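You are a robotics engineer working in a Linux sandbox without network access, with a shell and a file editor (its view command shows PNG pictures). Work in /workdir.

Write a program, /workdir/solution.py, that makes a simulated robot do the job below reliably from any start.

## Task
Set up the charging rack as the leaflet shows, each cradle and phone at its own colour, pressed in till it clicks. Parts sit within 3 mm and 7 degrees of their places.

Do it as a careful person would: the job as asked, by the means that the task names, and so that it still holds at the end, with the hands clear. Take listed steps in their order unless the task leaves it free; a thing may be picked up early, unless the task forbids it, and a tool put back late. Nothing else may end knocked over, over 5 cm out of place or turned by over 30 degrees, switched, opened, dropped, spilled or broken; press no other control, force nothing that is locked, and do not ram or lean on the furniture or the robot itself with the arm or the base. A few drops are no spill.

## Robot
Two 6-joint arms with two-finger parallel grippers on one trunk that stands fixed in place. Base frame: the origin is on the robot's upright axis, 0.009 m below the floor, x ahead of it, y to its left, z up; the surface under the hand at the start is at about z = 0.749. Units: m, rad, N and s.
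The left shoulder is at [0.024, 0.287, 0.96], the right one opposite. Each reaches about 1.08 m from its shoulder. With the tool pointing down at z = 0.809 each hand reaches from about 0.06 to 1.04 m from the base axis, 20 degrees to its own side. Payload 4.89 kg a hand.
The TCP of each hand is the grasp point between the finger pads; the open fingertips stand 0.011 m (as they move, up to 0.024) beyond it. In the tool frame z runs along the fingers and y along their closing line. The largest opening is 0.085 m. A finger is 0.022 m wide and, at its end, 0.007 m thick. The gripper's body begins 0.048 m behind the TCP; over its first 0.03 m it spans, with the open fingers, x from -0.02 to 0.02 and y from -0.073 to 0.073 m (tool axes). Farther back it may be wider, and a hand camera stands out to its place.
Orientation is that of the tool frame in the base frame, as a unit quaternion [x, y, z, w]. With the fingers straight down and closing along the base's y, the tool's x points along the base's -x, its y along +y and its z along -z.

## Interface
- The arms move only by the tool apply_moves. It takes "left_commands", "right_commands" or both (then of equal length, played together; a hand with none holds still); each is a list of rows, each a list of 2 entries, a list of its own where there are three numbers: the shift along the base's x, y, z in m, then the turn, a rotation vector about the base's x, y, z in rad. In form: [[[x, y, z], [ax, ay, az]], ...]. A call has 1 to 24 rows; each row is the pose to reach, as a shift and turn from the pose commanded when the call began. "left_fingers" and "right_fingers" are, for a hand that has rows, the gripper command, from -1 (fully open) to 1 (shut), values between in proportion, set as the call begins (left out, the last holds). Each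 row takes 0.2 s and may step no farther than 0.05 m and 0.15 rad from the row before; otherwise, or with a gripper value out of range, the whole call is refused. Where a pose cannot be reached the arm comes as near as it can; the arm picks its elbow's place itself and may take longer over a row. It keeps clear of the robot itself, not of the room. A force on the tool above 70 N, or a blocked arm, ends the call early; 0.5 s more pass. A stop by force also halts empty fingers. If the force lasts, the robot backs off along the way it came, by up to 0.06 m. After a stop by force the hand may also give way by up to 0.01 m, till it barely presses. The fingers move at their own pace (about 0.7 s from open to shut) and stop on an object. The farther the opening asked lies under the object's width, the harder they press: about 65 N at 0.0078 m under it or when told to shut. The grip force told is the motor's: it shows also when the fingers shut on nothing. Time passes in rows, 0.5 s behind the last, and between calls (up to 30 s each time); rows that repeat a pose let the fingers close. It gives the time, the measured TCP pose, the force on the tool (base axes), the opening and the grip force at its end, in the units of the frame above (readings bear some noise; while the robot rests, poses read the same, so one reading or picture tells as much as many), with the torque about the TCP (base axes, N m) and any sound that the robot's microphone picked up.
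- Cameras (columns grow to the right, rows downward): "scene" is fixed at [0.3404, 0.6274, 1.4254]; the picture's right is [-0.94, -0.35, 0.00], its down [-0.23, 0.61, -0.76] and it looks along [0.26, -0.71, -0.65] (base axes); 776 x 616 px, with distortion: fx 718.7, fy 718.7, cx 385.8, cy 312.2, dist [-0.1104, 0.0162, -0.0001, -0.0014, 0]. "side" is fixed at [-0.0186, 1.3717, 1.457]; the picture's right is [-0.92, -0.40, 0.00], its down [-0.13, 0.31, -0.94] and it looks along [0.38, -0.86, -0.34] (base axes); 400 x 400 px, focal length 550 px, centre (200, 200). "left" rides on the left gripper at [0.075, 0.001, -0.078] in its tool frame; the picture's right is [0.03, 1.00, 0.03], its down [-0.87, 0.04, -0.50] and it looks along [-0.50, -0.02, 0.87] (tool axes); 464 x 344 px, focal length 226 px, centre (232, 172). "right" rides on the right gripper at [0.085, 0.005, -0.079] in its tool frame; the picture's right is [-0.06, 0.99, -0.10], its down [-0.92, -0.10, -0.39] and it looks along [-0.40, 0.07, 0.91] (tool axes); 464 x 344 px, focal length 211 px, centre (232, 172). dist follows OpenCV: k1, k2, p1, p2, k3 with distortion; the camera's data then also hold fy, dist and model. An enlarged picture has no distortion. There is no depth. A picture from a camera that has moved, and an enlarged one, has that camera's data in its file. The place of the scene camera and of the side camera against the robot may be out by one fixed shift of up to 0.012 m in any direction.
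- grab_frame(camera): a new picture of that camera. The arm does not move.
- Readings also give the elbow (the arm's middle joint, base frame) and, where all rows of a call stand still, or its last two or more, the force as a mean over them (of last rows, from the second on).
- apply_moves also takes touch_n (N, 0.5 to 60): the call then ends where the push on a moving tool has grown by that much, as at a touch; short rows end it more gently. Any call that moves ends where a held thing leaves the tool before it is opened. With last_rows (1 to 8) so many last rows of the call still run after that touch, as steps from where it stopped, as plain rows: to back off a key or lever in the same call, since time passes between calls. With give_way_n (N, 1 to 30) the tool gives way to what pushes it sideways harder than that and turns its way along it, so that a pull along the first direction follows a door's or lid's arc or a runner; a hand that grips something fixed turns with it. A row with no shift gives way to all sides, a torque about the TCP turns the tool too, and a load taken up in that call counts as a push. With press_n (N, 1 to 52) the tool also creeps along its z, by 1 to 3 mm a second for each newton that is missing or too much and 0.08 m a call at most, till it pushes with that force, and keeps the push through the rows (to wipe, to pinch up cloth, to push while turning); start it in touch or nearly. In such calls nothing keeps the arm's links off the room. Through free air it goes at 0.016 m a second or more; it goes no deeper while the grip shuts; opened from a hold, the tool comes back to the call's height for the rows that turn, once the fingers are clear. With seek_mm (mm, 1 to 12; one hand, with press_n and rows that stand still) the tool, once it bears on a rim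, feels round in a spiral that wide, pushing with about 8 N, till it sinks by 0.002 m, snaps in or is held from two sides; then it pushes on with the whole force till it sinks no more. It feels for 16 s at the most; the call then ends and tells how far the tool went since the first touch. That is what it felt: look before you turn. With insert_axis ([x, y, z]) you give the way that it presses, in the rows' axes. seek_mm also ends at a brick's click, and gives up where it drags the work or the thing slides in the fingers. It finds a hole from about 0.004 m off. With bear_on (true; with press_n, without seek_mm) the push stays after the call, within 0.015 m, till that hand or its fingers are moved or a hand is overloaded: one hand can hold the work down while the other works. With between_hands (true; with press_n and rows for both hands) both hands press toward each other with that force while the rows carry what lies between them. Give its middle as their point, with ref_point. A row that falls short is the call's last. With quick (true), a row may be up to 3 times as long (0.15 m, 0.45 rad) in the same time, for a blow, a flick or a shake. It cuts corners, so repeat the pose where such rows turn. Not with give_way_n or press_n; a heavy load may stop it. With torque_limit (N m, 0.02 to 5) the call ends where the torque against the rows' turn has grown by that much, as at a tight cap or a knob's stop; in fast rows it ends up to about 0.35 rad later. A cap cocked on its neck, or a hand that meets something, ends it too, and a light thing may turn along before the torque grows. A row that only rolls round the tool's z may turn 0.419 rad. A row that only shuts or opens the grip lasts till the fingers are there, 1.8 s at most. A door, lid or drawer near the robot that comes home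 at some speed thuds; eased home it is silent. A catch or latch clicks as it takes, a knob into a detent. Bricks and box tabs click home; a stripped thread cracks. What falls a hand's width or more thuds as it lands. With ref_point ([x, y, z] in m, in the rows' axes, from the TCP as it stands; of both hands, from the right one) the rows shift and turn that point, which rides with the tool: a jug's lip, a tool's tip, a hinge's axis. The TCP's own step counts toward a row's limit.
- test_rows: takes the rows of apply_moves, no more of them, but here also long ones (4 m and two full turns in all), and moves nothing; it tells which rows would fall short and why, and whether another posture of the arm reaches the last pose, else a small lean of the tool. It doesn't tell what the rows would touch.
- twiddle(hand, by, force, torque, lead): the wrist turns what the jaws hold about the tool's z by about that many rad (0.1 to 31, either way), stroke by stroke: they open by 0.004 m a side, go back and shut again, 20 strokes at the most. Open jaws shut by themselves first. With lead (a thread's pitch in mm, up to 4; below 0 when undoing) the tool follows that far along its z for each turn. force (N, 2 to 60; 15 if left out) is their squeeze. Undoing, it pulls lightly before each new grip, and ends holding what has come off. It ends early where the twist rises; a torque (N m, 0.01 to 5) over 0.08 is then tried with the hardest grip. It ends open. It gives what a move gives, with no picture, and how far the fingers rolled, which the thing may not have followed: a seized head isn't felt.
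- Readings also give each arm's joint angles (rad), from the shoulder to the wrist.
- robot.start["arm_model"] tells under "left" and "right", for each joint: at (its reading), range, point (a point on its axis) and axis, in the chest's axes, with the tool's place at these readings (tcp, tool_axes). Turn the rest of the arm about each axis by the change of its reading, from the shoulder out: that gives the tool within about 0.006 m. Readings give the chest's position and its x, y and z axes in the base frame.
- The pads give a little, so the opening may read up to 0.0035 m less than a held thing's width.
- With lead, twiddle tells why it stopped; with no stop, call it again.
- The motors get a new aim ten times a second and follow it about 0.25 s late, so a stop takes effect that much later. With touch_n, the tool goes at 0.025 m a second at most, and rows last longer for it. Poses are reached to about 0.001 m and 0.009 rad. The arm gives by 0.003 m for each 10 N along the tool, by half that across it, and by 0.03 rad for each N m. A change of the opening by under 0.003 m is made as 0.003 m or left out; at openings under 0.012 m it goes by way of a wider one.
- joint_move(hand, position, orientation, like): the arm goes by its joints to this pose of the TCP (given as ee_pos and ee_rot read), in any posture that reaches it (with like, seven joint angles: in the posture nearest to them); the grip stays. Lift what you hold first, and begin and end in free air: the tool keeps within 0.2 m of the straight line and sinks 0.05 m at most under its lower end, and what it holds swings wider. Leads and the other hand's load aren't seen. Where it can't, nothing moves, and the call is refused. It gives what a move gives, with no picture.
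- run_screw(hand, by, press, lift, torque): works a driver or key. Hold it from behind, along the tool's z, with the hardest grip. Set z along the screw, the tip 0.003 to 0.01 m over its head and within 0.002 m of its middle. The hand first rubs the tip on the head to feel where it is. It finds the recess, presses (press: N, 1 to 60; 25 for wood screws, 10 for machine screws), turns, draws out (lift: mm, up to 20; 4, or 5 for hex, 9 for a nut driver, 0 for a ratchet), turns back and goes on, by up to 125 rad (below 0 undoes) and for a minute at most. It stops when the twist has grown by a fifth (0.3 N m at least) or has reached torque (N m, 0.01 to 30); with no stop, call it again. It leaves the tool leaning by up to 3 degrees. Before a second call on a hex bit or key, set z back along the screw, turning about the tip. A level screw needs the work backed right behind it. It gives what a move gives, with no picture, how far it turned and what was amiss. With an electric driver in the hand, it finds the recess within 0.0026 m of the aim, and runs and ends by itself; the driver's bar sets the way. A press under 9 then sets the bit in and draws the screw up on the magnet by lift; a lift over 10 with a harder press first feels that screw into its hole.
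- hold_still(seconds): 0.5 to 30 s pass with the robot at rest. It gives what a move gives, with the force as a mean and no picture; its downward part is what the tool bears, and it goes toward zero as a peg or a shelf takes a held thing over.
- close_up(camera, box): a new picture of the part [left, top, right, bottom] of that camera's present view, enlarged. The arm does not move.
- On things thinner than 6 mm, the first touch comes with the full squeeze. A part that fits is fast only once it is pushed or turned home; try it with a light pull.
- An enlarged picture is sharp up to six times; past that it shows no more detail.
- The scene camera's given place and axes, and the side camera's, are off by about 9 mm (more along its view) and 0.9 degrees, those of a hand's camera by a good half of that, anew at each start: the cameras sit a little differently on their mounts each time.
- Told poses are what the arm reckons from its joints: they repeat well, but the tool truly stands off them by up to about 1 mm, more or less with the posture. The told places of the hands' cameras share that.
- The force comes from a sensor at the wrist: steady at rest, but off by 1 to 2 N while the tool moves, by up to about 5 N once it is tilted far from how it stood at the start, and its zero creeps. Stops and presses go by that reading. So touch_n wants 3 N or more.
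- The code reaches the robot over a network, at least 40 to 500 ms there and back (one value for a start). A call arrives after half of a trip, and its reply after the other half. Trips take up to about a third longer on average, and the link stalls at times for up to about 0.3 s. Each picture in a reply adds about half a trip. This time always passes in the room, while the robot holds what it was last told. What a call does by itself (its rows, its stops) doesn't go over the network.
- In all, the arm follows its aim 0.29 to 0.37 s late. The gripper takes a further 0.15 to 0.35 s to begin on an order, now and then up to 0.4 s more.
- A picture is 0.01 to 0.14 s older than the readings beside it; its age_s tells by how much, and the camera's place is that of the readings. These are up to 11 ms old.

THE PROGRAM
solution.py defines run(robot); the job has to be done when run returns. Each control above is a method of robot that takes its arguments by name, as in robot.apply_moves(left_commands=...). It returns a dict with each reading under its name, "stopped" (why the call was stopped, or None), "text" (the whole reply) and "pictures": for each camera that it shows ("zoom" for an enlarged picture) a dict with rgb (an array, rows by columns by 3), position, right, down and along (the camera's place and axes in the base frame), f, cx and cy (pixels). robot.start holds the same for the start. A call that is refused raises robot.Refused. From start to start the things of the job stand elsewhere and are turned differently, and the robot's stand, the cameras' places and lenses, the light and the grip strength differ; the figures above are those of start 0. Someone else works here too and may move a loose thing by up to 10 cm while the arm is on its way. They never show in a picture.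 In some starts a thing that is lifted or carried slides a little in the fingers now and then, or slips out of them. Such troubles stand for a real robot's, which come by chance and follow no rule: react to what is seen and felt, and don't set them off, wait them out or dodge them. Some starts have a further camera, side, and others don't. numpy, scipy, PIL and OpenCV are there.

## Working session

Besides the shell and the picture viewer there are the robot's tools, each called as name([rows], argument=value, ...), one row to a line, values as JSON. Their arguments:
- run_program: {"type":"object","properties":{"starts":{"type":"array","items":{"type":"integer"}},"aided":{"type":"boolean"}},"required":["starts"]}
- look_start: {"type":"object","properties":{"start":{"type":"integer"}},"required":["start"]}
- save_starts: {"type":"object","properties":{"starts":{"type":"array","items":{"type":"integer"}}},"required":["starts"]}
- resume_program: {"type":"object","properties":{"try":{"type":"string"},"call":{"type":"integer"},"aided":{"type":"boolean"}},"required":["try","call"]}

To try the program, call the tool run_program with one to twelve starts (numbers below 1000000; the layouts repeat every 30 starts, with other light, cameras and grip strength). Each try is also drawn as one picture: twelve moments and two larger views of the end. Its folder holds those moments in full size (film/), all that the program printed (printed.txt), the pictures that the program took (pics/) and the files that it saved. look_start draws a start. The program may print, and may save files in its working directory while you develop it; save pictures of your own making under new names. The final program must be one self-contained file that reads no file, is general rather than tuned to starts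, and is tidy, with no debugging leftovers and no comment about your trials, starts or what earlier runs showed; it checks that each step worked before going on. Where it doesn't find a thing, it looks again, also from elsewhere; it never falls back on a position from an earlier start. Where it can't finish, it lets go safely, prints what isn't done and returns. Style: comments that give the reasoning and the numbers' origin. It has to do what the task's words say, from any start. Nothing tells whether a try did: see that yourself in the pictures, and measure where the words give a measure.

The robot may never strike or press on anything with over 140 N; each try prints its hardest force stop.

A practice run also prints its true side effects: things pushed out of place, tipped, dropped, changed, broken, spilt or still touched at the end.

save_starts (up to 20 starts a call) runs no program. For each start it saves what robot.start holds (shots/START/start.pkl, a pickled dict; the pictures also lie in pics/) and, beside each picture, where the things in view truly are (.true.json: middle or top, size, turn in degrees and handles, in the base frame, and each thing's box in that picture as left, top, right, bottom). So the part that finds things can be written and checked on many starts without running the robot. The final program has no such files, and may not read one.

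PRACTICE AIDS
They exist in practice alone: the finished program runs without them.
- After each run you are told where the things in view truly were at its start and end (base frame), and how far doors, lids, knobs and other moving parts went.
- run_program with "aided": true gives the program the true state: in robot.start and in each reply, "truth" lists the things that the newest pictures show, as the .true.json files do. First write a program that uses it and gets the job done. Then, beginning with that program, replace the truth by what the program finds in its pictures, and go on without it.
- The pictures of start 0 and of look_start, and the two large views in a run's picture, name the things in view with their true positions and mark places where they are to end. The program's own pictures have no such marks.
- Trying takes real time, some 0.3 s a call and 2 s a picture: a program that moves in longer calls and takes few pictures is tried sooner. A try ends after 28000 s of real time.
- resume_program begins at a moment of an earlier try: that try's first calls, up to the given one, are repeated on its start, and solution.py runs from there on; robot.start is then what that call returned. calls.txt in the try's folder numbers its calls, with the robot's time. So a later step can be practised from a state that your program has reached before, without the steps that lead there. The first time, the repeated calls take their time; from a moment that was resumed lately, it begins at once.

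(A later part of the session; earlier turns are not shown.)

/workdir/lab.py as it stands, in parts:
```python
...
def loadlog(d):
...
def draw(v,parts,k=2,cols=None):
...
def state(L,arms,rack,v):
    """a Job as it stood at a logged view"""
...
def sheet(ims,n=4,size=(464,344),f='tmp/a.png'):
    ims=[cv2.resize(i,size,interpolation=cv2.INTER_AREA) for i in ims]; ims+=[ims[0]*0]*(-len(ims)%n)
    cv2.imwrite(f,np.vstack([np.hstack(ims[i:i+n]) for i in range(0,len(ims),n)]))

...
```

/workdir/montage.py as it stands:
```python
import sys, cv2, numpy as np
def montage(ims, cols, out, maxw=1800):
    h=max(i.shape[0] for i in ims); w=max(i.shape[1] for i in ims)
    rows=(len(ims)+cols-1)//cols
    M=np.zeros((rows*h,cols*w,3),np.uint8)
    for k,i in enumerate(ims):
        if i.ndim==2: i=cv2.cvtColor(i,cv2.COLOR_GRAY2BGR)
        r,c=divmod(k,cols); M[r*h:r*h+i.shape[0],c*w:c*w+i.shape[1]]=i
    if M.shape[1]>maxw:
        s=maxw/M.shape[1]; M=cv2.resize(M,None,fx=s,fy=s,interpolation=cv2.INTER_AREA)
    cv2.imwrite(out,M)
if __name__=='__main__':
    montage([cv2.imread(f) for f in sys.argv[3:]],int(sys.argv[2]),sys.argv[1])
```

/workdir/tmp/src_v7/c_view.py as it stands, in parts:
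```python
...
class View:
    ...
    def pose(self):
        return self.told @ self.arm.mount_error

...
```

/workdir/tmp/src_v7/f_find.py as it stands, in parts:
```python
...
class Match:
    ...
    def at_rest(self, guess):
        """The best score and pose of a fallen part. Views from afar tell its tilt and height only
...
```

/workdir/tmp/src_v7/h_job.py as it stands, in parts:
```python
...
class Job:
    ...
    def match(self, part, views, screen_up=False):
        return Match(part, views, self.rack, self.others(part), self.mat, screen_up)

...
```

run_program(starts=[150,151,153,154,156,157,158,159,165,167], aided=true)

```text
start 150: the program ran to its end; ended at 1280 s after 586 calls; force stops 0; side effects: none; picture: runs/025_start150/film.png
truly, at the start (base frame, m): grey divider middle [0.509, 0.178, 0.783], turned -174.0 degrees; grey divider middle [0.539, 0.186, 0.783], turned 168.0 degrees; grey divider middle [0.57, 0.191, 0.783], turned 163.0 degrees; grey divider middle [0.625, 0.181, 0.783], turned 127.0 degrees; grey divider middle [0.667, 0.159, 0.783], turned 168.0 degrees; grey divider middle [0.72, 0.144, 0.783], turned 169.0 degrees; red cradle middle [0.476, -0.017, 0.766], turned 79.0 degrees; red phone middle [0.516, -0.262, 0.817], turned 57.0 degrees; orange cradle middle [0.472, -0.093, 0.766], turned -117.0 degrees; orange phone middle [0.564, -0.267, 0.817], turned 168.0 degrees; yellow cradle middle [0.455, -0.142, 0.766], turned -125.0 degrees; yellow phone middle [0.461, -0.245, 0.817], turned -12.0 degrees; green cradle middle [0.501, 0.103, 0.766], turned -98.0 degrees; green phone middle [0.41, -0.234, 0.817], turned -58.0 degrees; pink cradle middle [0.499, 0.034, 0.766], turned 75.0 degrees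; pink phone middle [0.626, -0.276, 0.817], turned -96.0 degrees
truly, at the end (base frame, m): grey divider middle [0.632, -0.034, 0.794], turned -101.0 degrees; grey divider middle [0.641, 0.011, 0.794], turned 78.0 degrees; grey divider middle [0.622, -0.079, 0.794], turned 78.0 degrees; grey divider middle [0.604, -0.168, 0.794], turned 78.0 degrees; grey divider middle [0.65, 0.056, 0.794], turned 78.0 degrees; grey divider middle [0.613, -0.123, 0.794], turned -102.0 degrees; red cradle middle [0.646, 0.033, 0.777], turned 78.0 degrees; red phone middle [0.646, 0.033, 0.84], turned -102.0 degrees; orange cradle middle [0.636, -0.011, 0.777], turned -102.0 degrees; orange phone middle [0.636, -0.011, 0.84], turned -102.0 degrees; yellow cradle middle [0.627, -0.056, 0.777], turned -102.0 degrees; yellow phone middle [0.627, -0.056, 0.84], turned -102.0 degrees; green cradle middle [0.617, -0.101, 0.777], turned -102.0 degrees; green phone middle [0.617, -0.101, 0.84], turned -102.0 degrees; pink cradle middle [0.608, -0.145, 0.777], turned 78.0 degrees; pink phone middle [0.608, -0.145, 0.84], turned -102.0 degrees
VERDICT 16 []

start 151: the program ran to its end; ended at 1087 s after 594 calls; force stops 0; side effects: none; picture: runs/025_start151/film.png
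truly, at the start (base frame, m): grey divider middle [0.536, 0.172, 0.767], turned 136.0 degrees; grey divider middle [0.594, 0.176, 0.767], turned 166.0 degrees; grey divider middle [0.637, 0.165, 0.767], turned 166.0 degrees; grey divider middle [0.692, 0.169, 0.767], turned 139.0 degrees; grey divider middle [0.722, 0.143, 0.767], turned 166.0 degrees; grey divider middle [0.738, 0.131, 0.767], turned 167.0 degrees; red cradle middle [0.48, -0.16, 0.75], turned -112.0 degrees; red phone middle [0.549, -0.269, 0.802], turned -58.0 degrees; orange cradle middle [0.49, -0.093, 0.75], turned 84.0 degrees; orange phone middle [0.651, -0.295, 0.802], turned -71.0 degrees; yellow cradle middle [0.532, 0.077, 0.75], turned -128.0 degrees; yellow phone middle [0.6, -0.282, 0.802], turned 166.0 degrees; green cradle middle [0.552, 0.015, 0.75], turned -109.0 degrees; green phone middle [0.504, -0.254, 0.802], turned 101.0 degrees; pink cradle middle [0.53, -0.028, 0.75], turned 80.0 degrees; pink phone middle [0.446, -0.243, 0.802], turned 166.0 degrees
truly, at the end (base frame, m): grey divider middle [0.646, -0.184, 0.779], turned 76.0 degrees; grey divider middle [0.68, -0.05, 0.779], turned 76.0 degrees; grey divider middle [0.691, -0.005, 0.779], turned 76.0 degrees; grey divider middle [0.657, -0.139, 0.779], turned 76.0 degrees; grey divider middle [0.702, 0.04, 0.779], turned 76.0 degrees; grey divider middle [0.669, -0.094, 0.779], turned -104.0 degrees; red cradle middle [0.697, 0.017, 0.761], turned -104.0 degrees; red phone middle [0.697, 0.017, 0.825], turned -104.0 degrees; orange cradle middle [0.685, -0.027, 0.761], turned 76.0 degrees; orange phone middle [0.685, -0.027, 0.825], turned -104.0 degrees; yellow cradle middle [0.674, -0.072, 0.761], turned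 -104.0 degrees; yellow phone middle [0.674, -0.072, 0.825], turned -104.0 degrees; green cradle middle [0.663, -0.117, 0.761], turned -104.0 degrees; green phone middle [0.663, -0.117, 0.825], turned -104.0 degrees; pink cradle middle [0.651, -0.162, 0.761], turned 76.0 degrees; pink phone middle [0.651, -0.162, 0.825], turned -105.0 degrees
VERDICT 16 []

start 153: the program ran to its end; ended at 1476 s after 710 calls; force stops 0; side effects: none; picture: runs/025_start153/film.png
truly, at the start (base frame, m): grey divider middle [0.631, 0.015, 0.784], turned 120.0 degrees; grey divider middle [0.693, 0.017, 0.784], turned 134.0 degrees; grey divider middle [0.722, -0.01, 0.784], turned 155.0 degrees; grey divider middle [0.776, -0.009, 0.784], turned -51.0 degrees; grey divider middle [0.824, -0.007, 0.784], turned -50.0 degrees; grey divider middle [0.863, -0.027, 0.784], turned 168.0 degrees; red cradle middle [0.616, -0.259, 0.767], turned -126.0 degrees; red phone middle [0.714, -0.45, 0.819], turned 83.0 degrees; orange cradle middle [0.605, -0.314, 0.767], turned 36.0 degrees; orange phone middle [0.766, -0.461, 0.819], turned 167.0 degrees; yellow cradle middle [0.644, -0.068, 0.767], turned -65.0 degrees; yellow phone middle [0.61, -0.428, 0.819], turned 129.0 degrees; green cradle middle [0.674, -0.205, 0.767], turned 107.0 degrees; green phone middle [0.662, -0.439, 0.819], turned -12.0 degrees; pink cradle middle [0.622, -0.145, 0.767], turned 66.0 degrees; pink phone middle [0.538, -0.411, 0.819], turned 161.0 degrees
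truly, at the end (base frame, m): grey divider middle [0.756, -0.35, 0.796], turned 78.0 degrees; grey divider middle [0.766, -0.305, 0.796], turned 78.0 degrees; grey divider middle [0.795, -0.169, 0.796], turned -102.0 degrees; grey divider middle [0.776, -0.259, 0.796], turned -102.0 degrees; grey divider middle [0.785, -0.214, 0.796], turned -102.0 degrees; grey divider middle [0.805, -0.123, 0.796], turned -102.0 degrees; red cradle middle [0.799, -0.146, 0.778], turned -102.0 degrees; red phone middle [0.799, -0.146, 0.842], turned -102.0 degrees; orange cradle middle [0.79, -0.191, 0.778], turned 78.0 degrees; orange phone middle [0.79, -0.191, 0.842], turned -102.0 degrees; yellow cradle middle [0.78, -0.237, 0.778], turned -102.0 degrees; yellow phone middle [0.78, -0.237, 0.842], turned -102.0 degrees; green cradle middle [0.77, -0.282, 0.778], turned 78.0 degrees; green phone middle [0.77, -0.282, 0.842], turned -102.0 degrees; pink cradle middle [0.761, -0.327, 0.779], turned 78.0 degrees; pink phone middle [0.539, -0.411, 0.819], turned 161.0 degrees
Not done: the cradle for bay 1 from the right
Not done: the phone for bay 1 from the right
VERDICT 16 [('pink phone', np.float64(238.0), -97, 0)]

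start 154: the program ran to its end; ended at 1805 s after 712 calls; force stops 0; side effects: none; picture: runs/025_start154/film.png
truly, at the start (base frame, m): grey divider middle [0.424, 0.219, 0.784], turned 141.0 degrees; grey divider middle [0.473, 0.233, 0.784], turned 141.0 degrees; grey divider middle [0.51, 0.211, 0.784], turned -178.0 degrees; grey divider middle [0.538, 0.224, 0.784], turned 177.0 degrees; grey divider middle [0.603, 0.232, 0.784], turned -44.0 degrees; grey divider middle [0.654, 0.215, 0.784], turned 177.0 degrees; red cradle middle [0.44, 0.001, 0.767], turned -91.0 degrees; red phone middle [0.441, -0.231, 0.818], turned 2.0 degrees; orange cradle middle [0.43, 0.05, 0.767], turned 80.0 degrees; orange phone middle [0.661, -0.22, 0.818], turned -47.0 degrees; yellow cradle middle [0.445, 0.117, 0.767], turned 85.0 degrees; yellow phone middle [0.599, -0.226, 0.818], turned 132.0 degrees; green cradle middle [0.44, -0.135, 0.767], turned -15.0 degrees; green phone middle [0.541, -0.223, 0.818], turned 111.0 degrees; pink cradle middle [0.469, -0.042, 0.767], turned 100.0 degrees; pink phone middle [0.494, -0.229, 0.818], turned -178.0 degrees
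truly, at the end (base frame, m): grey divider middle [0.612, -0.029, 0.795], turned 92.0 degrees; grey divider middle [0.614, -0.074, 0.795], turned 92.0 degrees; grey divider middle [0.607, 0.109, 0.795], turned -88.0 degrees; grey divider middle [0.609, 0.063, 0.795], turned 92.0 degrees; grey divider middle [0.614, -0.12, 0.795], turned -88.0 degrees; grey divider middle [0.611, 0.017, 0.795], turned -88.0 degrees; red cradle middle [0.608, 0.086, 0.778], turned -88.0 degrees; red phone middle [0.608, 0.086, 0.841], turned -88.0 degrees; orange cradle middle [0.609, 0.04, 0.778], turned 92.0 degrees; orange phone middle [0.739, -0.053, 0.754], turned 0.0 degrees; yellow cradle middle [0.611, -0.005, 0.778], turned 92.0 degrees; yellow phone middle [0.611, -0.005, 0.841], turned -88.0 degrees; green cradle middle [0.613, -0.051, 0.778], turned 92.0 degrees; green phone middle [0.613, -0.051, 0.841], turned -88.0 degrees; pink cradle middle [0.614, -0.097, 0.779], turned 92.0 degrees; pink phone middle [0.494, -0.229, 0.818], turned -178.0 degrees
Not done: the cradle for bay 1 from the right
Not done: the phone for bay 1 from the right
Not done: the phone for bay 4 from the right
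VERDICT 16 [('orange phone', np.float64(181.7), 88, 90), ('pink phone', np.float64(179.6), -90, 0)]

start 156: the program ran to its end; ended at 1752 s after 753 calls; force stops 0; side effects: none; picture: runs/025_start156/film.png
truly, at the start (base frame, m): grey divider middle [0.444, 0.212, 0.778], turned -120.0 degrees; grey divider middle [0.492, 0.208, 0.778], turned -171.0 degrees; grey divider middle [0.536, 0.215, 0.778], turned 148.0 degrees; grey divider middle [0.579, 0.221, 0.778], turned -171.0 degrees; grey divider middle [0.601, 0.245, 0.778], turned -157.0 degrees; grey divider middle [0.67, 0.246, 0.778], turned -115.0 degrees; red cradle middle [0.547, -0.013, 0.761], turned 116.0 degrees; red phone middle [0.625, -0.216, 0.812], turned 145.0 degrees; orange cradle middle [0.532, -0.142, 0.761], turned 96.0 degrees; orange phone middle [0.736, -0.202, 0.812], turned -79.0 degrees; yellow cradle middle [0.509, -0.062, 0.761], turned 83.0 degrees; yellow phone middle [0.574, -0.224, 0.812], turned -171.0 degrees; green cradle middle [0.501, 0.11, 0.761], turned 99.0 degrees; green phone middle [0.507, -0.226, 0.812], turned -71.0 degrees; pink cradle middle [0.517, 0.044, 0.761], turned 77.0 degrees; pink phone middle [0.677, -0.207, 0.812], turned 9.0 degrees
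truly, at the end (base frame, m): grey divider middle [0.682, -0.1, 0.79], turned -81.0 degrees; grey divider middle [0.653, 0.081, 0.79], turned -81.0 degrees; grey divider middle [0.667, -0.01, 0.79], turned 99.0 degrees; grey divider middle [0.646, 0.126, 0.79], turned -81.0 degrees; grey divider middle [0.66, 0.036, 0.79], turned -81.0 degrees; grey divider middle [0.675, -0.055, 0.79], turned -81.0 degrees; red cradle middle [0.649, 0.103, 0.772], turned -81.0 degrees; red phone middle [0.649, 0.103, 0.836], turned -81.0 degrees; orange cradle middle [0.656, 0.059, 0.772], turned 99.0 degrees; orange phone middle [0.656, 0.059, 0.835], turned -81.0 degrees; yellow cradle middle [0.663, 0.013, 0.772], turned 99.0 degrees; yellow phone middle [0.663, 0.013, 0.836], turned -81.0 degrees; green cradle middle [0.671, -0.032, 0.772], turned 99.0 degrees; green phone middle [0.671, -0.032, 0.836], turned -81.0 degrees; pink cradle middle [0.678, -0.077, 0.772], turned 99.0 degrees; pink phone middle [0.678, -0.077, 0.836], turned -81.0 degrees
VERDICT 16 []

start 157: the program ran to its end; ended at 1452 s after 740 calls; force stops 0; side effects: none; picture: runs/025_start157/film.png
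truly, at the start (base frame, m): grey divider middle [0.358, 0.182, 0.773], turned -155.0 degrees; grey divider middle [0.394, 0.203, 0.773], turned 52.0 degrees; grey divider middle [0.437, 0.209, 0.773], turned -173.0 degrees; grey divider middle [0.485, 0.221, 0.773], turned 162.0 degrees; grey divider middle [0.515, 0.204, 0.773], turned -169.0 degrees; grey divider middle [0.549, 0.229, 0.773], turned -159.0 degrees; red cradle middle [0.401, -0.052, 0.756], turned -111.0 degrees; red phone middle [0.405, -0.228, 0.807], turned 110.0 degrees; orange cradle middle [0.4, 0.005, 0.756], turned 82.0 degrees; orange phone middle [0.569, -0.207, 0.807], turned 128.0 degrees; yellow cradle middle [0.396, -0.126, 0.756], turned -110.0 degrees; yellow phone middle [0.511, -0.223, 0.807], turned -173.0 degrees; green cradle middle [0.364, 0.095, 0.756], turned -94.0 degrees; green phone middle [0.615, -0.211, 0.807], turned -34.0 degrees; pink cradle middle [0.397, 0.052, 0.756], turned -81.0 degrees; pink phone middle [0.459, -0.23, 0.807], turned -173.0 degrees
truly, at the end (base frame, m): grey divider middle [0.565, -0.065, 0.784], turned -83.0 degrees; grey divider middle [0.571, -0.11, 0.784], turned 97.0 degrees; grey divider middle [0.543, 0.117, 0.784], turned -83.0 degrees; grey divider middle [0.549, 0.071, 0.784], turned 97.0 degrees; grey divider middle [0.554, 0.026, 0.784], turned -83.0 degrees; grey divider middle [0.56, -0.02, 0.784], turned -83.0 degrees; red cradle middle [0.546, 0.094, 0.767], turned -83.0 degrees; red phone middle [0.546, 0.094, 0.83], turned -83.0 degrees; orange cradle middle [0.551, 0.049, 0.767], turned 97.0 degrees; orange phone middle [0.551, 0.049, 0.83], turned -83.0 degrees; yellow cradle middle [0.557, 0.003, 0.767], turned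 -83.0 degrees; yellow phone middle [0.557, 0.003, 0.83], turned -83.0 degrees; green cradle middle [0.562, -0.042, 0.767], turned -83.0 degrees; green phone middle [0.562, -0.042, 0.83], turned -83.0 degrees; pink cradle middle [0.568, -0.088, 0.767], turned -83.0 degrees; pink phone middle [0.568, -0.088, 0.83], turned -83.0 degrees
VERDICT 16 []

start 158: the program ran to its end; ended at 1327 s after 655 calls; force stops 0; side effects: none; picture: runs/025_start158/film.png
truly, at the start (base frame, m): grey divider middle [0.595, 0.218, 0.77], turned -133.0 degrees; grey divider middle [0.638, 0.224, 0.77], turned -172.0 degrees; grey divider middle [0.68, 0.23, 0.77], turned -172.0 degrees; grey divider middle [0.721, 0.245, 0.77], turned -132.0 degrees; grey divider middle [0.765, 0.241, 0.77], turned -129.0 degrees; grey divider middle [0.808, 0.247, 0.77], turned -116.0 degrees; red cradle middle [0.647, 0.018, 0.754], turned -97.0 degrees; red phone middle [0.809, -0.186, 0.804], turned 144.0 degrees; orange cradle middle [0.674, -0.115, 0.754], turned -68.0 degrees; orange phone middle [0.642, -0.213, 0.804], turned 140.0 degrees; yellow cradle middle [0.658, -0.044, 0.754], turned -82.0 degrees; yellow phone middle [0.758, -0.193, 0.804], turned 109.0 degrees; green cradle middle [0.628, 0.067, 0.754], turned 105.0 degrees; green phone middle [0.707, -0.199, 0.804], turned 144.0 degrees; pink cradle middle [0.631, 0.145, 0.754], turned -66.0 degrees; pink phone middle [0.86, -0.179, 0.804], turned 8.0 degrees
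truly, at the end (base frame, m): grey divider middle [0.808, -0.037, 0.782], turned -82.0 degrees; grey divider middle [0.79, 0.095, 0.782], turned -82.0 degrees; grey divider middle [0.784, 0.14, 0.782], turned -82.0 degrees; grey divider middle [0.796, 0.051, 0.782], turned -82.0 degrees; grey divider middle [0.802, 0.007, 0.782], turned -82.0 degrees; grey divider middle [0.814, -0.082, 0.782], turned -83.0 degrees; red cradle middle [0.787, 0.118, 0.765], turned -83.0 degrees; red phone middle [0.787, 0.118, 0.827], turned -83.0 degrees; orange cradle middle [0.793, 0.073, 0.765], turned -82.0 degrees; orange phone middle [0.793, 0.073, 0.827], turned -82.0 degrees; yellow cradle middle [0.799, 0.029, 0.765], turned -83.0 degrees; yellow phone middle [0.799, 0.029, 0.827], turned -83.0 degrees; green cradle middle [0.805, -0.015, 0.765], turned 98.0 degrees; green phone middle [0.805, -0.015, 0.827], turned -82.0 degrees; pink cradle middle [0.811, -0.06, 0.765], turned -83.0 degrees; pink phone middle [0.811, -0.06, 0.827], turned -82.0 degrees
VERDICT 16 []

start 159: the program ran to its end; ended at 1207 s after 650 calls; force stops 0; side effects: none; picture: runs/025_start159/film.png
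truly, at the start (base frame, m): grey divider middle [0.5, 0.203, 0.775], turned 161.0 degrees; grey divider middle [0.562, 0.182, 0.775], turned 168.0 degrees; grey divider middle [0.588, 0.174, 0.775], turned 174.0 degrees; grey divider middle [0.647, 0.164, 0.775], turned 34.0 degrees; grey divider middle [0.69, 0.154, 0.775], turned 168.0 degrees; grey divider middle [0.732, 0.145, 0.775], turned -55.0 degrees; red cradle middle [0.468, -0.135, 0.758], turned -98.0 degrees; red phone middle [0.419, -0.222, 0.809], turned -4.0 degrees; orange cradle middle [0.511, 0.089, 0.758], turned 68.0 degrees; orange phone middle [0.465, -0.241, 0.809], turned 165.0 degrees; yellow cradle middle [0.483, -0.046, 0.758], turned 88.0 degrees; yellow phone middle [0.643, -0.29, 0.809], turned -142.0 degrees; green cradle middle [0.488, 0.024, 0.758], turned -92.0 degrees; green phone middle [0.587, -0.275, 0.809], turned 57.0 degrees; pink cradle middle [0.467, -0.087, 0.758], turned 82.0 degrees; pink phone middle [0.536, -0.257, 0.809], turned -143.0 degrees
truly, at the end (base frame, m): grey divider middle [0.646, -0.082, 0.786], turned 78.0 degrees; grey divider middle [0.665, 0.007, 0.786], turned 78.0 degrees; grey divider middle [0.656, -0.037, 0.786], turned -102.0 degrees; grey divider middle [0.627, -0.171, 0.786], turned 78.0 degrees; grey divider middle [0.675, 0.052, 0.786], turned 78.0 degrees; grey divider middle [0.637, -0.126, 0.786], turned -102.0 degrees; red cradle middle [0.67, 0.029, 0.769], turned -102.0 degrees; red phone middle [0.67, 0.029, 0.831], turned -102.0 degrees; orange cradle middle [0.66, -0.015, 0.769], turned 78.0 degrees; orange phone middle [0.66, -0.015, 0.831], turned -102.0 degrees; yellow cradle middle [0.651, -0.059, 0.769], turned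 78.0 degrees; yellow phone middle [0.651, -0.059, 0.831], turned -102.0 degrees; green cradle middle [0.641, -0.104, 0.769], turned -102.0 degrees; green phone middle [0.641, -0.104, 0.831], turned -102.0 degrees; pink cradle middle [0.632, -0.148, 0.769], turned 78.0 degrees; pink phone middle [0.632, -0.148, 0.831], turned -102.0 degrees
VERDICT 16 []

start 165: the program ran to its end; ended at 1521 s after 683 calls; force stops 0; side effects: none; picture: runs/025_start165/film.png
truly, at the start (base frame, m): grey divider middle [0.653, 0.325, 0.774], turned -176.0 degrees; grey divider middle [0.698, 0.32, 0.774], turned -148.0 degrees; grey divider middle [0.75, 0.315, 0.774], turned -177.0 degrees; grey divider middle [0.788, 0.299, 0.774], turned -16.0 degrees; grey divider middle [0.819, 0.321, 0.774], turned 172.0 degrees; grey divider middle [0.879, 0.321, 0.774], turned -177.0 degrees; red cradle middle [0.691, 0.224, 0.757], turned -86.0 degrees; red phone middle [0.793, -0.116, 0.808], turned -69.0 degrees; orange cradle middle [0.699, 0.104, 0.757], turned -87.0 degrees; orange phone middle [0.684, -0.115, 0.808], turned -89.0 degrees; yellow cradle middle [0.719, -0.011, 0.757], turned 99.0 degrees; yellow phone middle [0.845, -0.113, 0.808], turned -177.0 degrees; green cradle middle [0.707, 0.025, 0.757], turned -83.0 degrees; green phone middle [0.742, -0.119, 0.808], turned 3.0 degrees; pink cradle middle [0.69, 0.14, 0.757], turned 95.0 degrees; pink phone middle [0.897, -0.111, 0.808], turned -177.0 degrees
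truly, at the end (base frame, m): grey divider middle [0.858, 0.036, 0.785], turned 92.0 degrees; grey divider middle [0.86, -0.009, 0.785], turned -87.0 degrees; grey divider middle [0.851, 0.171, 0.785], turned -87.0 degrees; grey divider middle [0.853, 0.126, 0.785], turned -87.0 degrees; grey divider middle [0.856, 0.081, 0.785], turned 93.0 degrees; grey divider middle [0.849, 0.216, 0.785], turned -87.0 degrees; red cradle middle [0.85, 0.194, 0.768], turned -87.0 degrees; red phone middle [0.85, 0.194, 0.831], turned -87.0 degrees; orange cradle middle [0.852, 0.148, 0.768], turned -87.0 degrees; orange phone middle [0.852, 0.148, 0.831], turned -87.0 degrees; yellow cradle middle [0.854, 0.103, 0.768], turned 93.0 degrees; yellow phone middle [0.854, 0.103, 0.831], turned -87.0 degrees; green cradle middle [0.856, 0.058, 0.768], turned -87.0 degrees; green phone middle [0.856, 0.058, 0.831], turned -87.0 degrees; pink cradle middle [0.859, 0.013, 0.768], turned 93.0 degrees; pink phone middle [0.859, 0.013, 0.831], turned -87.0 degrees
VERDICT 16 []

start 167: the program ran to its end; ended at 1856 s after 942 calls; force stops 0; side effects: dk fin on the floor; picture: runs/025_start167/film.png
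truly, at the start (base frame, m): grey divider middle [0.555, 0.236, 0.782], turned -172.0 degrees; grey divider middle [0.613, 0.222, 0.782], turned 141.0 degrees; grey divider middle [0.649, 0.211, 0.782], turned 172.0 degrees; grey divider middle [0.693, 0.206, 0.782], turned -148.0 degrees; grey divider middle [0.749, 0.201, 0.782], turned 168.0 degrees; grey divider middle [0.793, 0.167, 0.782], turned 159.0 degrees; red cradle middle [0.579, 0.044, 0.765], turned -109.0 degrees; red phone middle [0.666, -0.236, 0.817], turned -66.0 degrees; orange cradle middle [0.561, 0.0, 0.765], turned -98.0 degrees; orange phone middle [0.718, -0.243, 0.817], turned -51.0 degrees; yellow cradle middle [0.533, -0.093, 0.765], turned -66.0 degrees; yellow phone middle [0.614, -0.229, 0.817], turned -8.0 degrees; green cradle middle [0.557, 0.106, 0.765], turned 98.0 degrees; green phone middle [0.561, -0.223, 0.817], turned 107.0 degrees; pink cradle middle [0.548, -0.036, 0.765], turned 88.0 degrees; pink phone middle [0.509, -0.216, 0.817], turned -8.0 degrees
truly, at the end (base frame, m): grey divider middle [0.711, -0.046, 0.794], turned -97.0 degrees; grey divider middle [0.706, -0.089, 0.794], turned 83.0 degrees; grey divider middle [0.724, 0.048, 0.794], turned 83.0 degrees; grey divider middle [0.7, -0.134, 0.794], turned -98.0 degrees; grey divider middle [0.699, -0.012, 0.79], turned 100.0 degrees; grey divider middle [0.669, 1.331, 0.036], turned 158.0 degrees; red cradle middle [0.726, 0.071, 0.776], turned 83.0 degrees; red phone middle [0.726, 0.071, 0.84], turned -97.0 degrees; orange cradle middle [0.72, 0.026, 0.776], turned -97.0 degrees; orange phone middle [0.72, 0.026, 0.84], turned -98.0 degrees; yellow cradle middle [0.714, -0.02, 0.776], turned -98.0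 degrees; yellow phone middle [0.614, -0.229, 0.817], turned -8.0 degrees; green cradle middle [0.708, -0.066, 0.776], turned 83.0 degrees; green phone middle [0.708, -0.066, 0.84], turned -97.0 degrees; pink cradle middle [0.702, -0.111, 0.776], turned 83.0 degrees; pink phone middle [0.702, -0.111, 0.84], turned -97.0 degrees
Not done: the divider
Not done: the divider
Not done: the divider
Not done: the phone for bay 3 from the right
VERDICT 16 [('grey divider', np.float64(2.2), 0, 7), ('grey divider', np.float64(23.2), 17, 90), ('grey divider', np.float64(1452.6), 75, 180), ('yellow phone', np.float64(232.0), 89, 0)]
```

```bash
cd /workdir && for s in 153 154; do echo == $s; cut -c1-130 runs/025_start$s/debug.txt | sed 's/ from the right//' | grep -v "merit $\|stock" | awk '/^[0-9].* divider/{exit} {print}' | head -60; done
```

```text
== 153
176.3 cradle for bay 1 right cost -0.4 axis 0 [ 0.  0. -1.] 
  again 0.99 0.99 [-0.1  0.1 -0. ]
  short 0.0
  INDUCED 9 11
  TROUBLE induced: the held thing left the tool
  review phone for bay 4 None 0.61 0.7 0.4
  review phone for bay 5 None 0.59 0.8 0.1
  search cradle for bay 1 0.23 [ 745.2 -324.2  768.9] False
  review cradle for bay 2 None 0.76 1.4 0.5
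  review cradle for bay 3 None 0.90 1.0 0.3
  review cradle for bay 4 None 0.96 1.0 0.7
  review cradle for bay 5 None 0.93 0.9 1.2
  search cradle for bay 1 0.12 [ 750.7 -327.7  767.1] False
  review cradle for bay 3 None 0.93 1.8 0.2
  review divider None 0.51 1.1 0.6
  review divider None 0.47 0.6 0.2
  review divider None 0.40 0.3 0.4
  review divider None 0.36 0.9 0.3
  review divider None 0.36 0.4 0.6
  review divider None 0.34 0.2 0.1
  search cradle for bay 1 0.00 [ 751.6 -234.   766.8] False
  UNTRACKED
  review phone for bay 1 None 0.65 0.2 0.4
  review phone for bay 2 None 0.55 0.4 0.8
  review phone for bay 3 None 0.66 0.5 0.3
  review phone for bay 4 None 0.63 0.6 0.1
  review phone for bay 5 None 0.53 0.4 0.1
  search cradle for bay 1 0.05 [ 763.  -325.8  776.5] False
  search cradle for bay 1 0.36 [ 745.5 -326.2  766.8] False
361.3 cradle for bay 2 right cost -0.5 axis 0 [ 0.  0. -1.] 
  again 0.81 0.81 [ 0. -0.  0.]
  short 0.4
  held 0.83 [-0.  -0.2 -0.3] [ 0.2  0.  -0. ]
  proud 0.6 []
  pressed [-2.8 -0.2  9.6] [ 0.   0.1 -0.1] [ 0.   0.  -4.6] []
  touch 0.5 tilt -1.0
  pressed [-5.  -1.1 29.1] [ 0.6  0.3 -1.4] [ -1.7   0.  -16.1] ['snap']
419.1 cradle for bay 3 right cost -0.5 axis 0 [ 0.  0. -1.] 
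  again 0.00 0.00 [ 0. -0.  0.]
  TROUBLE it has been moved
  review divider None 0.53 1.6 0.3
  review divider None 0.35 0.4 0.3
  review divider None 0.39 0.8 0.3
  search cradle for bay 3 0.95 [ 647.  -159.6  766.8] [ -0.  -0. 100.]
  search cradle for bay 1 0.00 [ 641.  -275.   766.8] False
467.4 cradle for bay 3 right cost -0.4 axis 0 [ 0.  0. -1.] 
  again 0.98 0.98 [ 0.4 -0.1 -0. ]
  short -0.3
  held 0.84 [-0.1 -0.5 -0.5] [-0.3 -0.   0. ]
  proud 0.9 []
  pressed [-4.  -0.7 13.5] [ 0.1  0.1 -0.1] [-0.1  0.  -6.9] []
  touch 0.5 tilt -1.0
  pressed [-3.9  0.6 46. ] [-0.5  0.  -1.7] [ -3.3   0.  -25.3] ['snap']
542.8 cradle for bay 4 right cost -0.4 axis 0 [ 0.  0. -1.] 
  again 1.00 1.00 [-0.2 -0.2  0.1]
  short 0.2
  held 0.82 [-0.   0.3 -0.4] [-0. -0. -0.]
  proud 7.0 []
  held 0.82 [-0.1 -0.6  0.3] [ 0.3 -0.  -0. ]
  proud 1.2 []
== 154
200.7 cradle for bay 3 right cost 0.8 axis 0 [ 0.  0. -1.] 
  again 0.99 0.99 [ 0.2  0.2 -0. ]
  short -0.7
  held 0.83 [ 0.2 -0.1 -0.2] [0.1 0.  0. ]
  proud 1.2 []
  pressed [-2.3 -0.9  8.3] [ 0.   0.2 -0.2] [ 0.   0.  -4.6] []
  touch 0.5 tilt -1.0
  pressed [-3.9 -2.  16.2] [-0.5  0.  -1.3] [-0.2  0.  -9.2] ['snap']
268.1 cradle for bay 2 right cost 1.0 axis 0 [ 0.  0. -1.] 
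  again 0.88 0.88 [-0.1  0.1  0. ]
  short -0.3
  held 0.80 [-0.1  0.4 -0.2] [-0.4 -0.   0. ]
  proud 1.0 []
  pressed [ 1.1 -0.6  8.2] [ 0.4 -0.2 -1.2] [ 0.   0.  -6.9] ['snap']
322.1 cradle for bay 4 right cost 1.3 axis 0 [ 0.  0. -1.] 
  again 0.99 0.99 [0.1 0.2 0.1]
  short 0.2
  held 0.83 [-0.   0.4 -0. ] [ 0.5 -0.  -0. ]
  proud 1.1 []
  pressed [-2.4 -2.2 10.9] [ 0.1 -0.1 -0.2] [ 0.   0.  -4.6] []
  touch 0.5 tilt -1.0
  pressed [-4.8 -2.1 12.3] [-0.1  0.4 -1.4] [-0.1  0.  -6.9] ['snap']
378.7 cradle for bay 5 right cost 1.3 axis 0 [ 0.  0. -1.] 
  again 0.97 0.97 [-0.   0.1  0. ]
  short -0.2
  held 0.82 [ 0.  -0.5 -0.6] [0. 0. 0.]
  proud 0.4 []
  pressed [-0.3  0.9  2.7] [-0.3 -0.2 -0.8] [ 0.   0.  -2.3] ['snap']
421.2 cradle for bay 1 right cost -0.4 axis 0 [ 0.  0. -1.] 
  again 0.93 0.92 [-0.1  0.1 -0.1]
  short -0.3
  INDUCED 9 11
  TROUBLE induced: the held thing left the tool
  review phone for bay 3 None 0.59 0.5 0.3
  review phone for bay 4 None 0.86 0.4 0.1
  search cradle for bay 1 0.20 [599.3 -99.2 768.8] False
  search cradle for bay 1 0.22 [ 601.6 -101.9  777.7] False
  UNTRACKED
  review divider None 0.62 0.5 0.2
  review divider None 0.54 0.1 0.4
  review divider None 0.49 0.3 0.1
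  review divider None 0.44 0.7 0.2
  review divider None 0.44 0.2 0.6
  review divider None 0.36 0.2 0.3
  search cradle for bay 1 0.00 [448.4   9.4 766.9] False
  UNTRACKED
  review phone for bay 1 None 0.42 0.4 0.6
  review phone for bay 2 None 0.53 0.2 0.3
  review phone for bay 3 None 0.64 0.0 0.2
  review phone for bay 4 None 0.77 0.2 0.2
  review phone for bay 5 None 0.54 1.9 0.4
  search cradle for bay 1 0.06 [615.1 -97.7 781.6] False
  search cradle for bay 1 0.12 [597.9 -99.5 766.9] False
```

```bash
cd /workdir && cut -c1-130 runs/025_start154/debug.txt | sed 's/ from the right//' | grep -v "merit $\|stock\|review.*None\|search cradle\|UNTRACKED\|pressed\|review divider" | awk '/^[0-9].* phone/{p=1} p{print}' | head -40; echo ==167; cut -c1-130 runs/025_start167/debug.txt | sed 's/ from the right//' | grep -v "merit $\|stock\|review.*None\|UNTRACKED\|pressed" | awk '/^[0-9].* divider/{p=1} /^[0-9].* phone/{p=0} p{print}' | head -120
```

```text
1314.8 phone for bay 2 right cost -0.2 axis 0 [ 0.  0. -1.] 
  again 0.69 0.66 [ 0.  0. -0.]
  short 0.9
  held 0.79 [0.  0.4 0.8] [0.4 0.1 0. ]
  proud 1.9 []
1384.1 phone for bay 3 right cost -0.2 axis 0 [ 0.  0. -1.] 
  again 0.86 0.87 [ 0.  0. -0.]
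  short -0.2
  held 0.83 [ 0.1 -0.1  0.8] [ 0.4 -0.   0. ]
  proud 1.7 []
1442.6 phone for bay 4 right cost -0.4 axis 0 [ 0.  0. -1.] 
  again 0.84 0.84 [0.1 0.1 0.1]
  short 0.3
  INDUCED 9 26
   HEARD 1465.8 thud
  TROUBLE induced: the held thing left the tool
  search phone for bay 4 0.08 [602.   30.9 824.5] False
  search phone for bay 4 0.15 [554.9  38.2 818.6] False
  search phone for bay 4 0.09 [580.2  62.3 760.9] False
  search phone for bay 4 0.16 [731.2 -97.4 821.2] False
  search phone for bay 4 0.06 [595.8  32.9 823.1] False
  search phone for bay 4 0.02 [597.3  51.6 818.5] False
1725.0 phone for bay 5 right cost -0.3 axis 0 [ 0.  0. -1.] 
  again 0.77 0.77 [ 0.  0. -0.]
  short 0.3
  held 0.71 [0.1 0.2 0.9] [-0.4  0.   0. ]
  proud 2.4 []
real 1570.2968637943268
==167
566.1 divider left cost -0.4 axis 0 [ 0.  0. -1.] 
  again 0.58 0.58 [-0.1  0.  -0. ]
  short 0.2
  held 0.49 [-0.2  0.2 -0.2] [-0.3  0.   0. ]
  proud -0.1 []
609.5 divider left cost -0.4 axis 0 [ 0.  0. -1.] 
  again 0.53 0.53 [-0.3 -0.1  0.1]
  short -0.4
  INDUCED 12 21
  TROUBLE induced: the held thing left the tool
  search divider 0.72 [659.6 -28.7 778.4] [-80.8  58.9  -2.7]
  review divider 0 0.56 0.2 0.9
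685.7 divider left cost 3.1 axis 2 [ 1.  -0.3  0. ] HANDOVER
  again 0.67 0.64 [-0.4  0.1  0.6]
  short -5.2
  held 0.57 [ 1.2  0.5 -0.1] [-0.2 -0.4 -0. ]
  held 0.41 [-0.   0.3  0.3] [-0.4  0.1  0. ]
  held 0.43 [ 0.2 -0.3 -1.1] [-0.1 -0.  -0. ]
  proud -0.3 []
830.9 divider left cost -0.3 axis 0 [ 0.  0. -1.] 
  again 0.62 0.62 [0. 0. 0.]
  short -0.2
  held 0.57 [-0.2 -0.1 -0.7] [0.6 0.  0. ]
  proud -0.5 []
871.2 divider left cost -0.3 axis 0 [ 0.  0. -1.] 
  again 0.67 0.67 [-0.1  0.1 -0. ]
  short 0.4
   STOP 891.1 stopped in row 5 (left hand): the held thing left the tool; the commanded pose is now the measured one
  TROUBLE stopped in row 5 (left hand): the held thing left the tool; the commanded pose is now the measured one
  search divider 0.47 [774.3 169.7 769. ] [-95.3  16.9 -25. ]
  review divider 2 0.53 0.4 0.7
  review divider 1 0.47 0.4 2.0
  review divider 0 0.56 0.7 1.3
954.4 divider left cost -0.3 axis 0 [ 0.  0. -1.] 
  again 0.65 0.66 [0.2 0.  0. ]
  short -0.1
  held 0.55 [-0.1 -0.  -0.2] [ 0.4  0.  -0. ]
  proud 0.1 []
995.2 divider left cost 3.4 axis 1 [1.  0.  0.3] HANDOVER
  again 0.41 0.59 [ 0.2 -0.1 -0.1]
  short -5.4
  held 0.70 [ 2.1 -0.   1.5] [  0.1 -12.    6.6]
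   STOP 1050.1 stopped in row 10 (left hand): the held thing left the tool; the commanded pose is now the measured one
   HEARD 1050.1 thud, thud, thud
  TROUBLE stopped in row 10 (left hand): the held thing left the tool; the commanded pose is now the measured one
  search divider 0.12 [651.7 -42.5 783. ] False
  search divider 0.09 [649.5 -57.1 782.3] False
  search divider 0.01 [725.4  56.5 791.9] False
  search divider 0.08 [ 682.8 -149.8  782.3] False
  search divider 0.18 [704.2 -80.4 782.6] False
  review divider 2 0.53 0.6 0.5
  review divider 3 0.58 0.9 0.4
  review divider 1 0.46 1.1 2.7
  review divider 0 0.56 0.5 1.1
  search divider 0.18 [708.7 -80.8 782.3] False
1206.7 divider left cost -0.3 axis 0 [ 0.  0. -1.] 
  again 0.57 0.59 [-0.2  0.   0. ]
  short -0.1
  held 0.60 [-0.1 -1.2 -0.5] [-0.  0. -0.]
  proud -0.3 []
```

```bash
cd /workdir && cat calls.py; cat > t43.py <<'EOF'
from lab import *
L,arms,views,rack=loadlog('runs/025_start167')
for n,kw,r in L['calls']:
    if n=='apply_moves' and 1005<r['t']<1055: print('%.1f'%r['t'],[(k[0],len(v)) if 'comm' in k else (k,round(v,2)) for k,v in kw.items()],r['left_width'],r['left_finger_force'],np.array(r['left_force']),r['stopped'])
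ims=[]
for v in views:
    if 995<v.reading['t']<1050:
        j=state(L,arms,rack,v); p=j.grasp.part
        if not v.tag.startswith('look'): p.pose=j.grasp.held_pose
        ims.append(draw(v,[p]))
sheet(ims,3,(620,460))
EOF
python3 t43.py
```

```text
import pickle,sys,numpy as np
np.set_printoptions(precision=1,suppress=True,linewidth=200)
L=pickle.load(open(sys.argv[1]+'/log.pkl','rb')); a,b=float(sys.argv[2]),float(sys.argv[3])
for i,(n,kw,r) in enumerate(L['calls']):
    if 't' in r and a<=r['t']<=b and n=='apply_moves':
        h='left' if 'left_commands' in kw else 'right'; rows=kw[h+'_commands']
        print(i+1,r['t'],h[0],len(rows),np.array(rows[-1][0])*1000,{k:round(v,2) for k,v in kw.items() if 'commands' not in k} or '','->',np.array(r[h+'_ee_pos'])*1000,'F',np.array(r[h+'_force']),'w%.1f'%(r[h+'_width']*1000),r.get('heard',''),(r['stopped'] or '')[30:75])
1006.1 [('l', 21)] 0.0852 0.0 [-0.6 -0.4  0.2] None
1007.3 [('l', 1)] 0.0852 0.0 [-1.  -0.9  0.4] None
1010.2 [('l', 11), ('touch_n', 4)] 0.0852 0.2 [-0.5  0.2  0. ] None
1011.9 [('l', 3), ('left_fingers', -0.88)] 0.0801 0.1 [-0.5 -0.1  0. ] None
1013.1 [('l', 3), ('left_fingers', -0.81)] 0.0771 0.1 [-0.4 -0.3  0.1] None
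1014.8 [('l', 3), ('left_fingers', -0.59)] 0.0768 77.3 [-0.5  0.4  0.9] None
1019.9 [('l', 21)] 0.0768 77.0 [-1.5 -0.9  0.8] None
1024.7 [('l', 21)] 0.0768 77.4 [-2.5 -1.1  1.4] None
1029.8 [('r', 17)] 0.0768 77.1 [-2.6 -1.4  0.9] None
1031.2 [('l', 4)] 0.0768 77.3 [-2.7 -1.4  0.8] None
1035.0 [('l', 15)] 0.0768 77.5 [-2.7 -1.3  1.1] None
1039.0 [('l', 16)] 0.0768 77.1 [-2.5 -1.6  1.2] None
1042.8 [('l', 15)] 0.0768 77.3 [-2.1 -1.   1.1] None
1047.6 [('l', 17)] 0.0768 77.3 [-3.  -1.   1.6] None
1050.1 [('l', 17)] 0.0675 0.0 [-2.2 -1.9  1.2] stopped in row 10 (left hand): the held thing left the tool; the commanded pose is now the measured one
1053.6 [('r', 14)] 0.0675 0.0 [-2.4 -1.5  1.1] None
```

View /workdir/tmp/a.png

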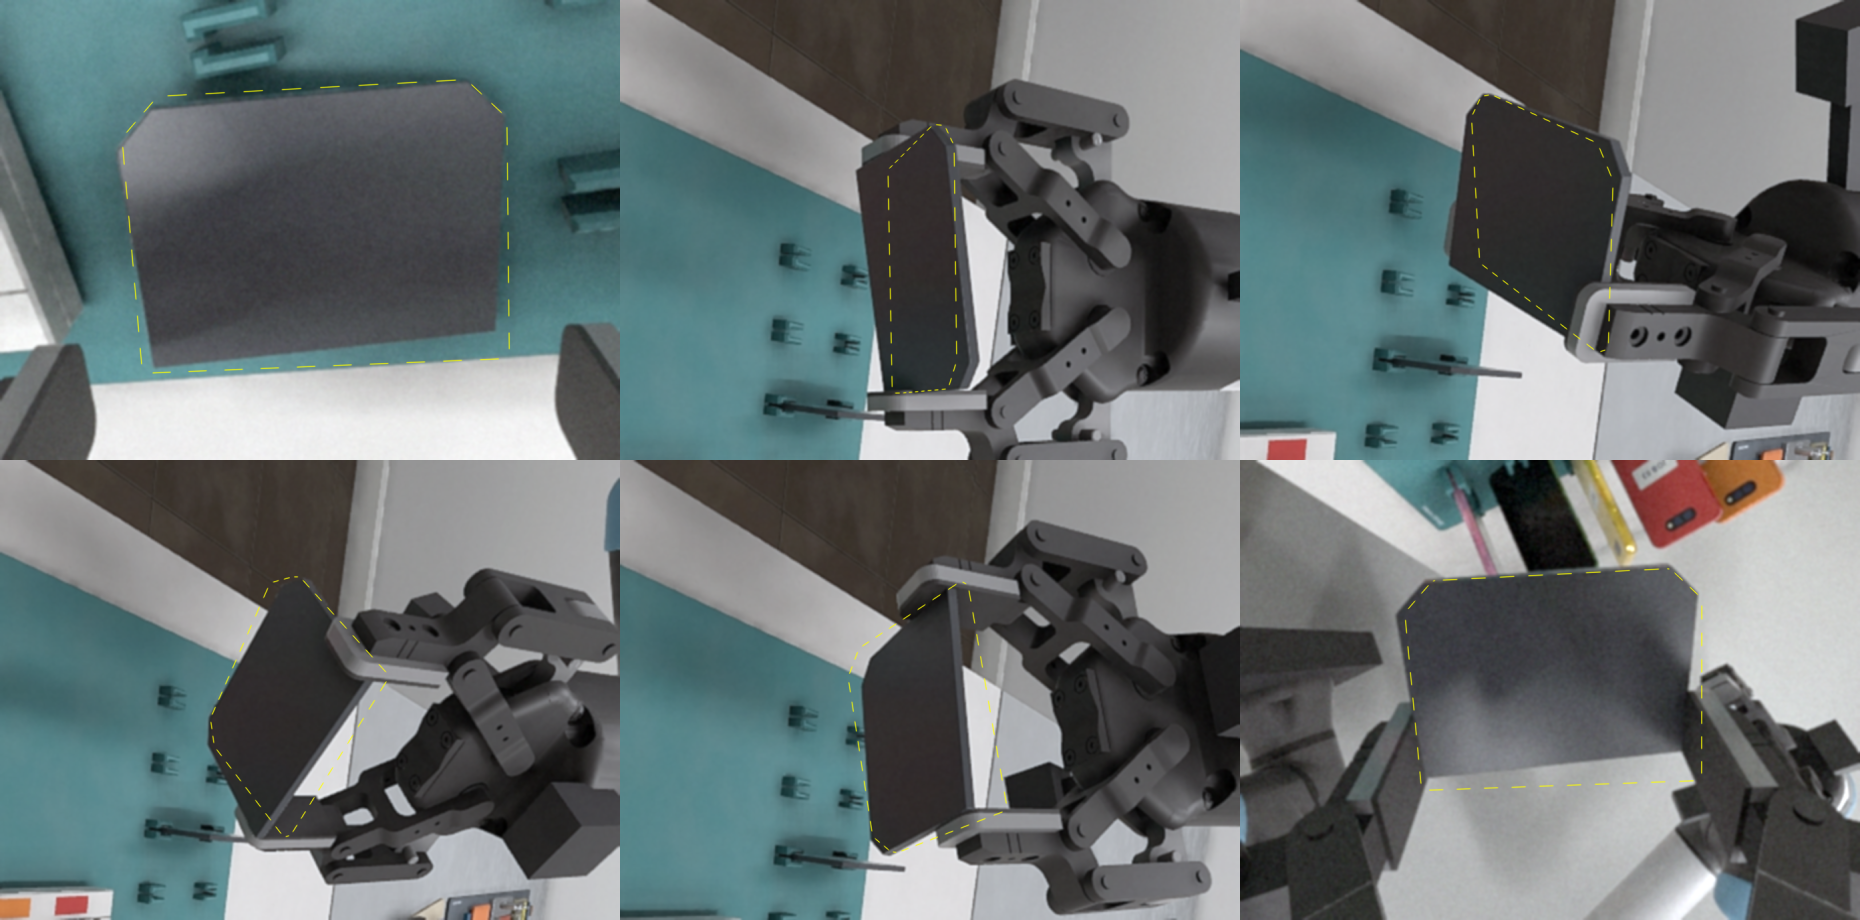

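```bash
cd /workdir && cat > t43.py <<'EOF'
from lab import *
L,arms,views,rack=loadlog('runs/025_start167')
ims=[]
la=[v for v in views if v.reading['t']>995][0]; j=state(L,arms,rack,la); p=j.grasp.part
V=[v for v in views if v.reading['t']>891 and v.tag=='look_round/survey'][:7]
print(V[0].extra['centre'],p.pose[:3,3],j.mat[2,3],[ (t['centre'],t['tilt']) for t in la.truth if np.linalg.norm(t['centre']-p.pose[:3,3])<0.02])
for v in V: ims.append(draw(v,[p]))
for W in (V,[la],V+[la]):
    m=j.match(p,W); s,q=m.at_rest(p.pose); print(len(W),s,q[:3,3],q[2,:3])
sheet(ims,4)
EOF
python3 t43.py
```

```text
[0.791 0.162 0.793] [0.774 0.17  0.769] 0.7534899764849492 [([0.775, 0.171, 0.766], 92)]
7 0.44538067366441764 [0.774 0.17  0.769] [-0.953  0.169 -0.252]
1 0.7435615378679404 [0.775 0.169 0.767] [-0.967  0.253 -0.03 ]
8 0.4480752743949386 [0.774 0.17  0.769] [-0.956  0.165 -0.244]
```

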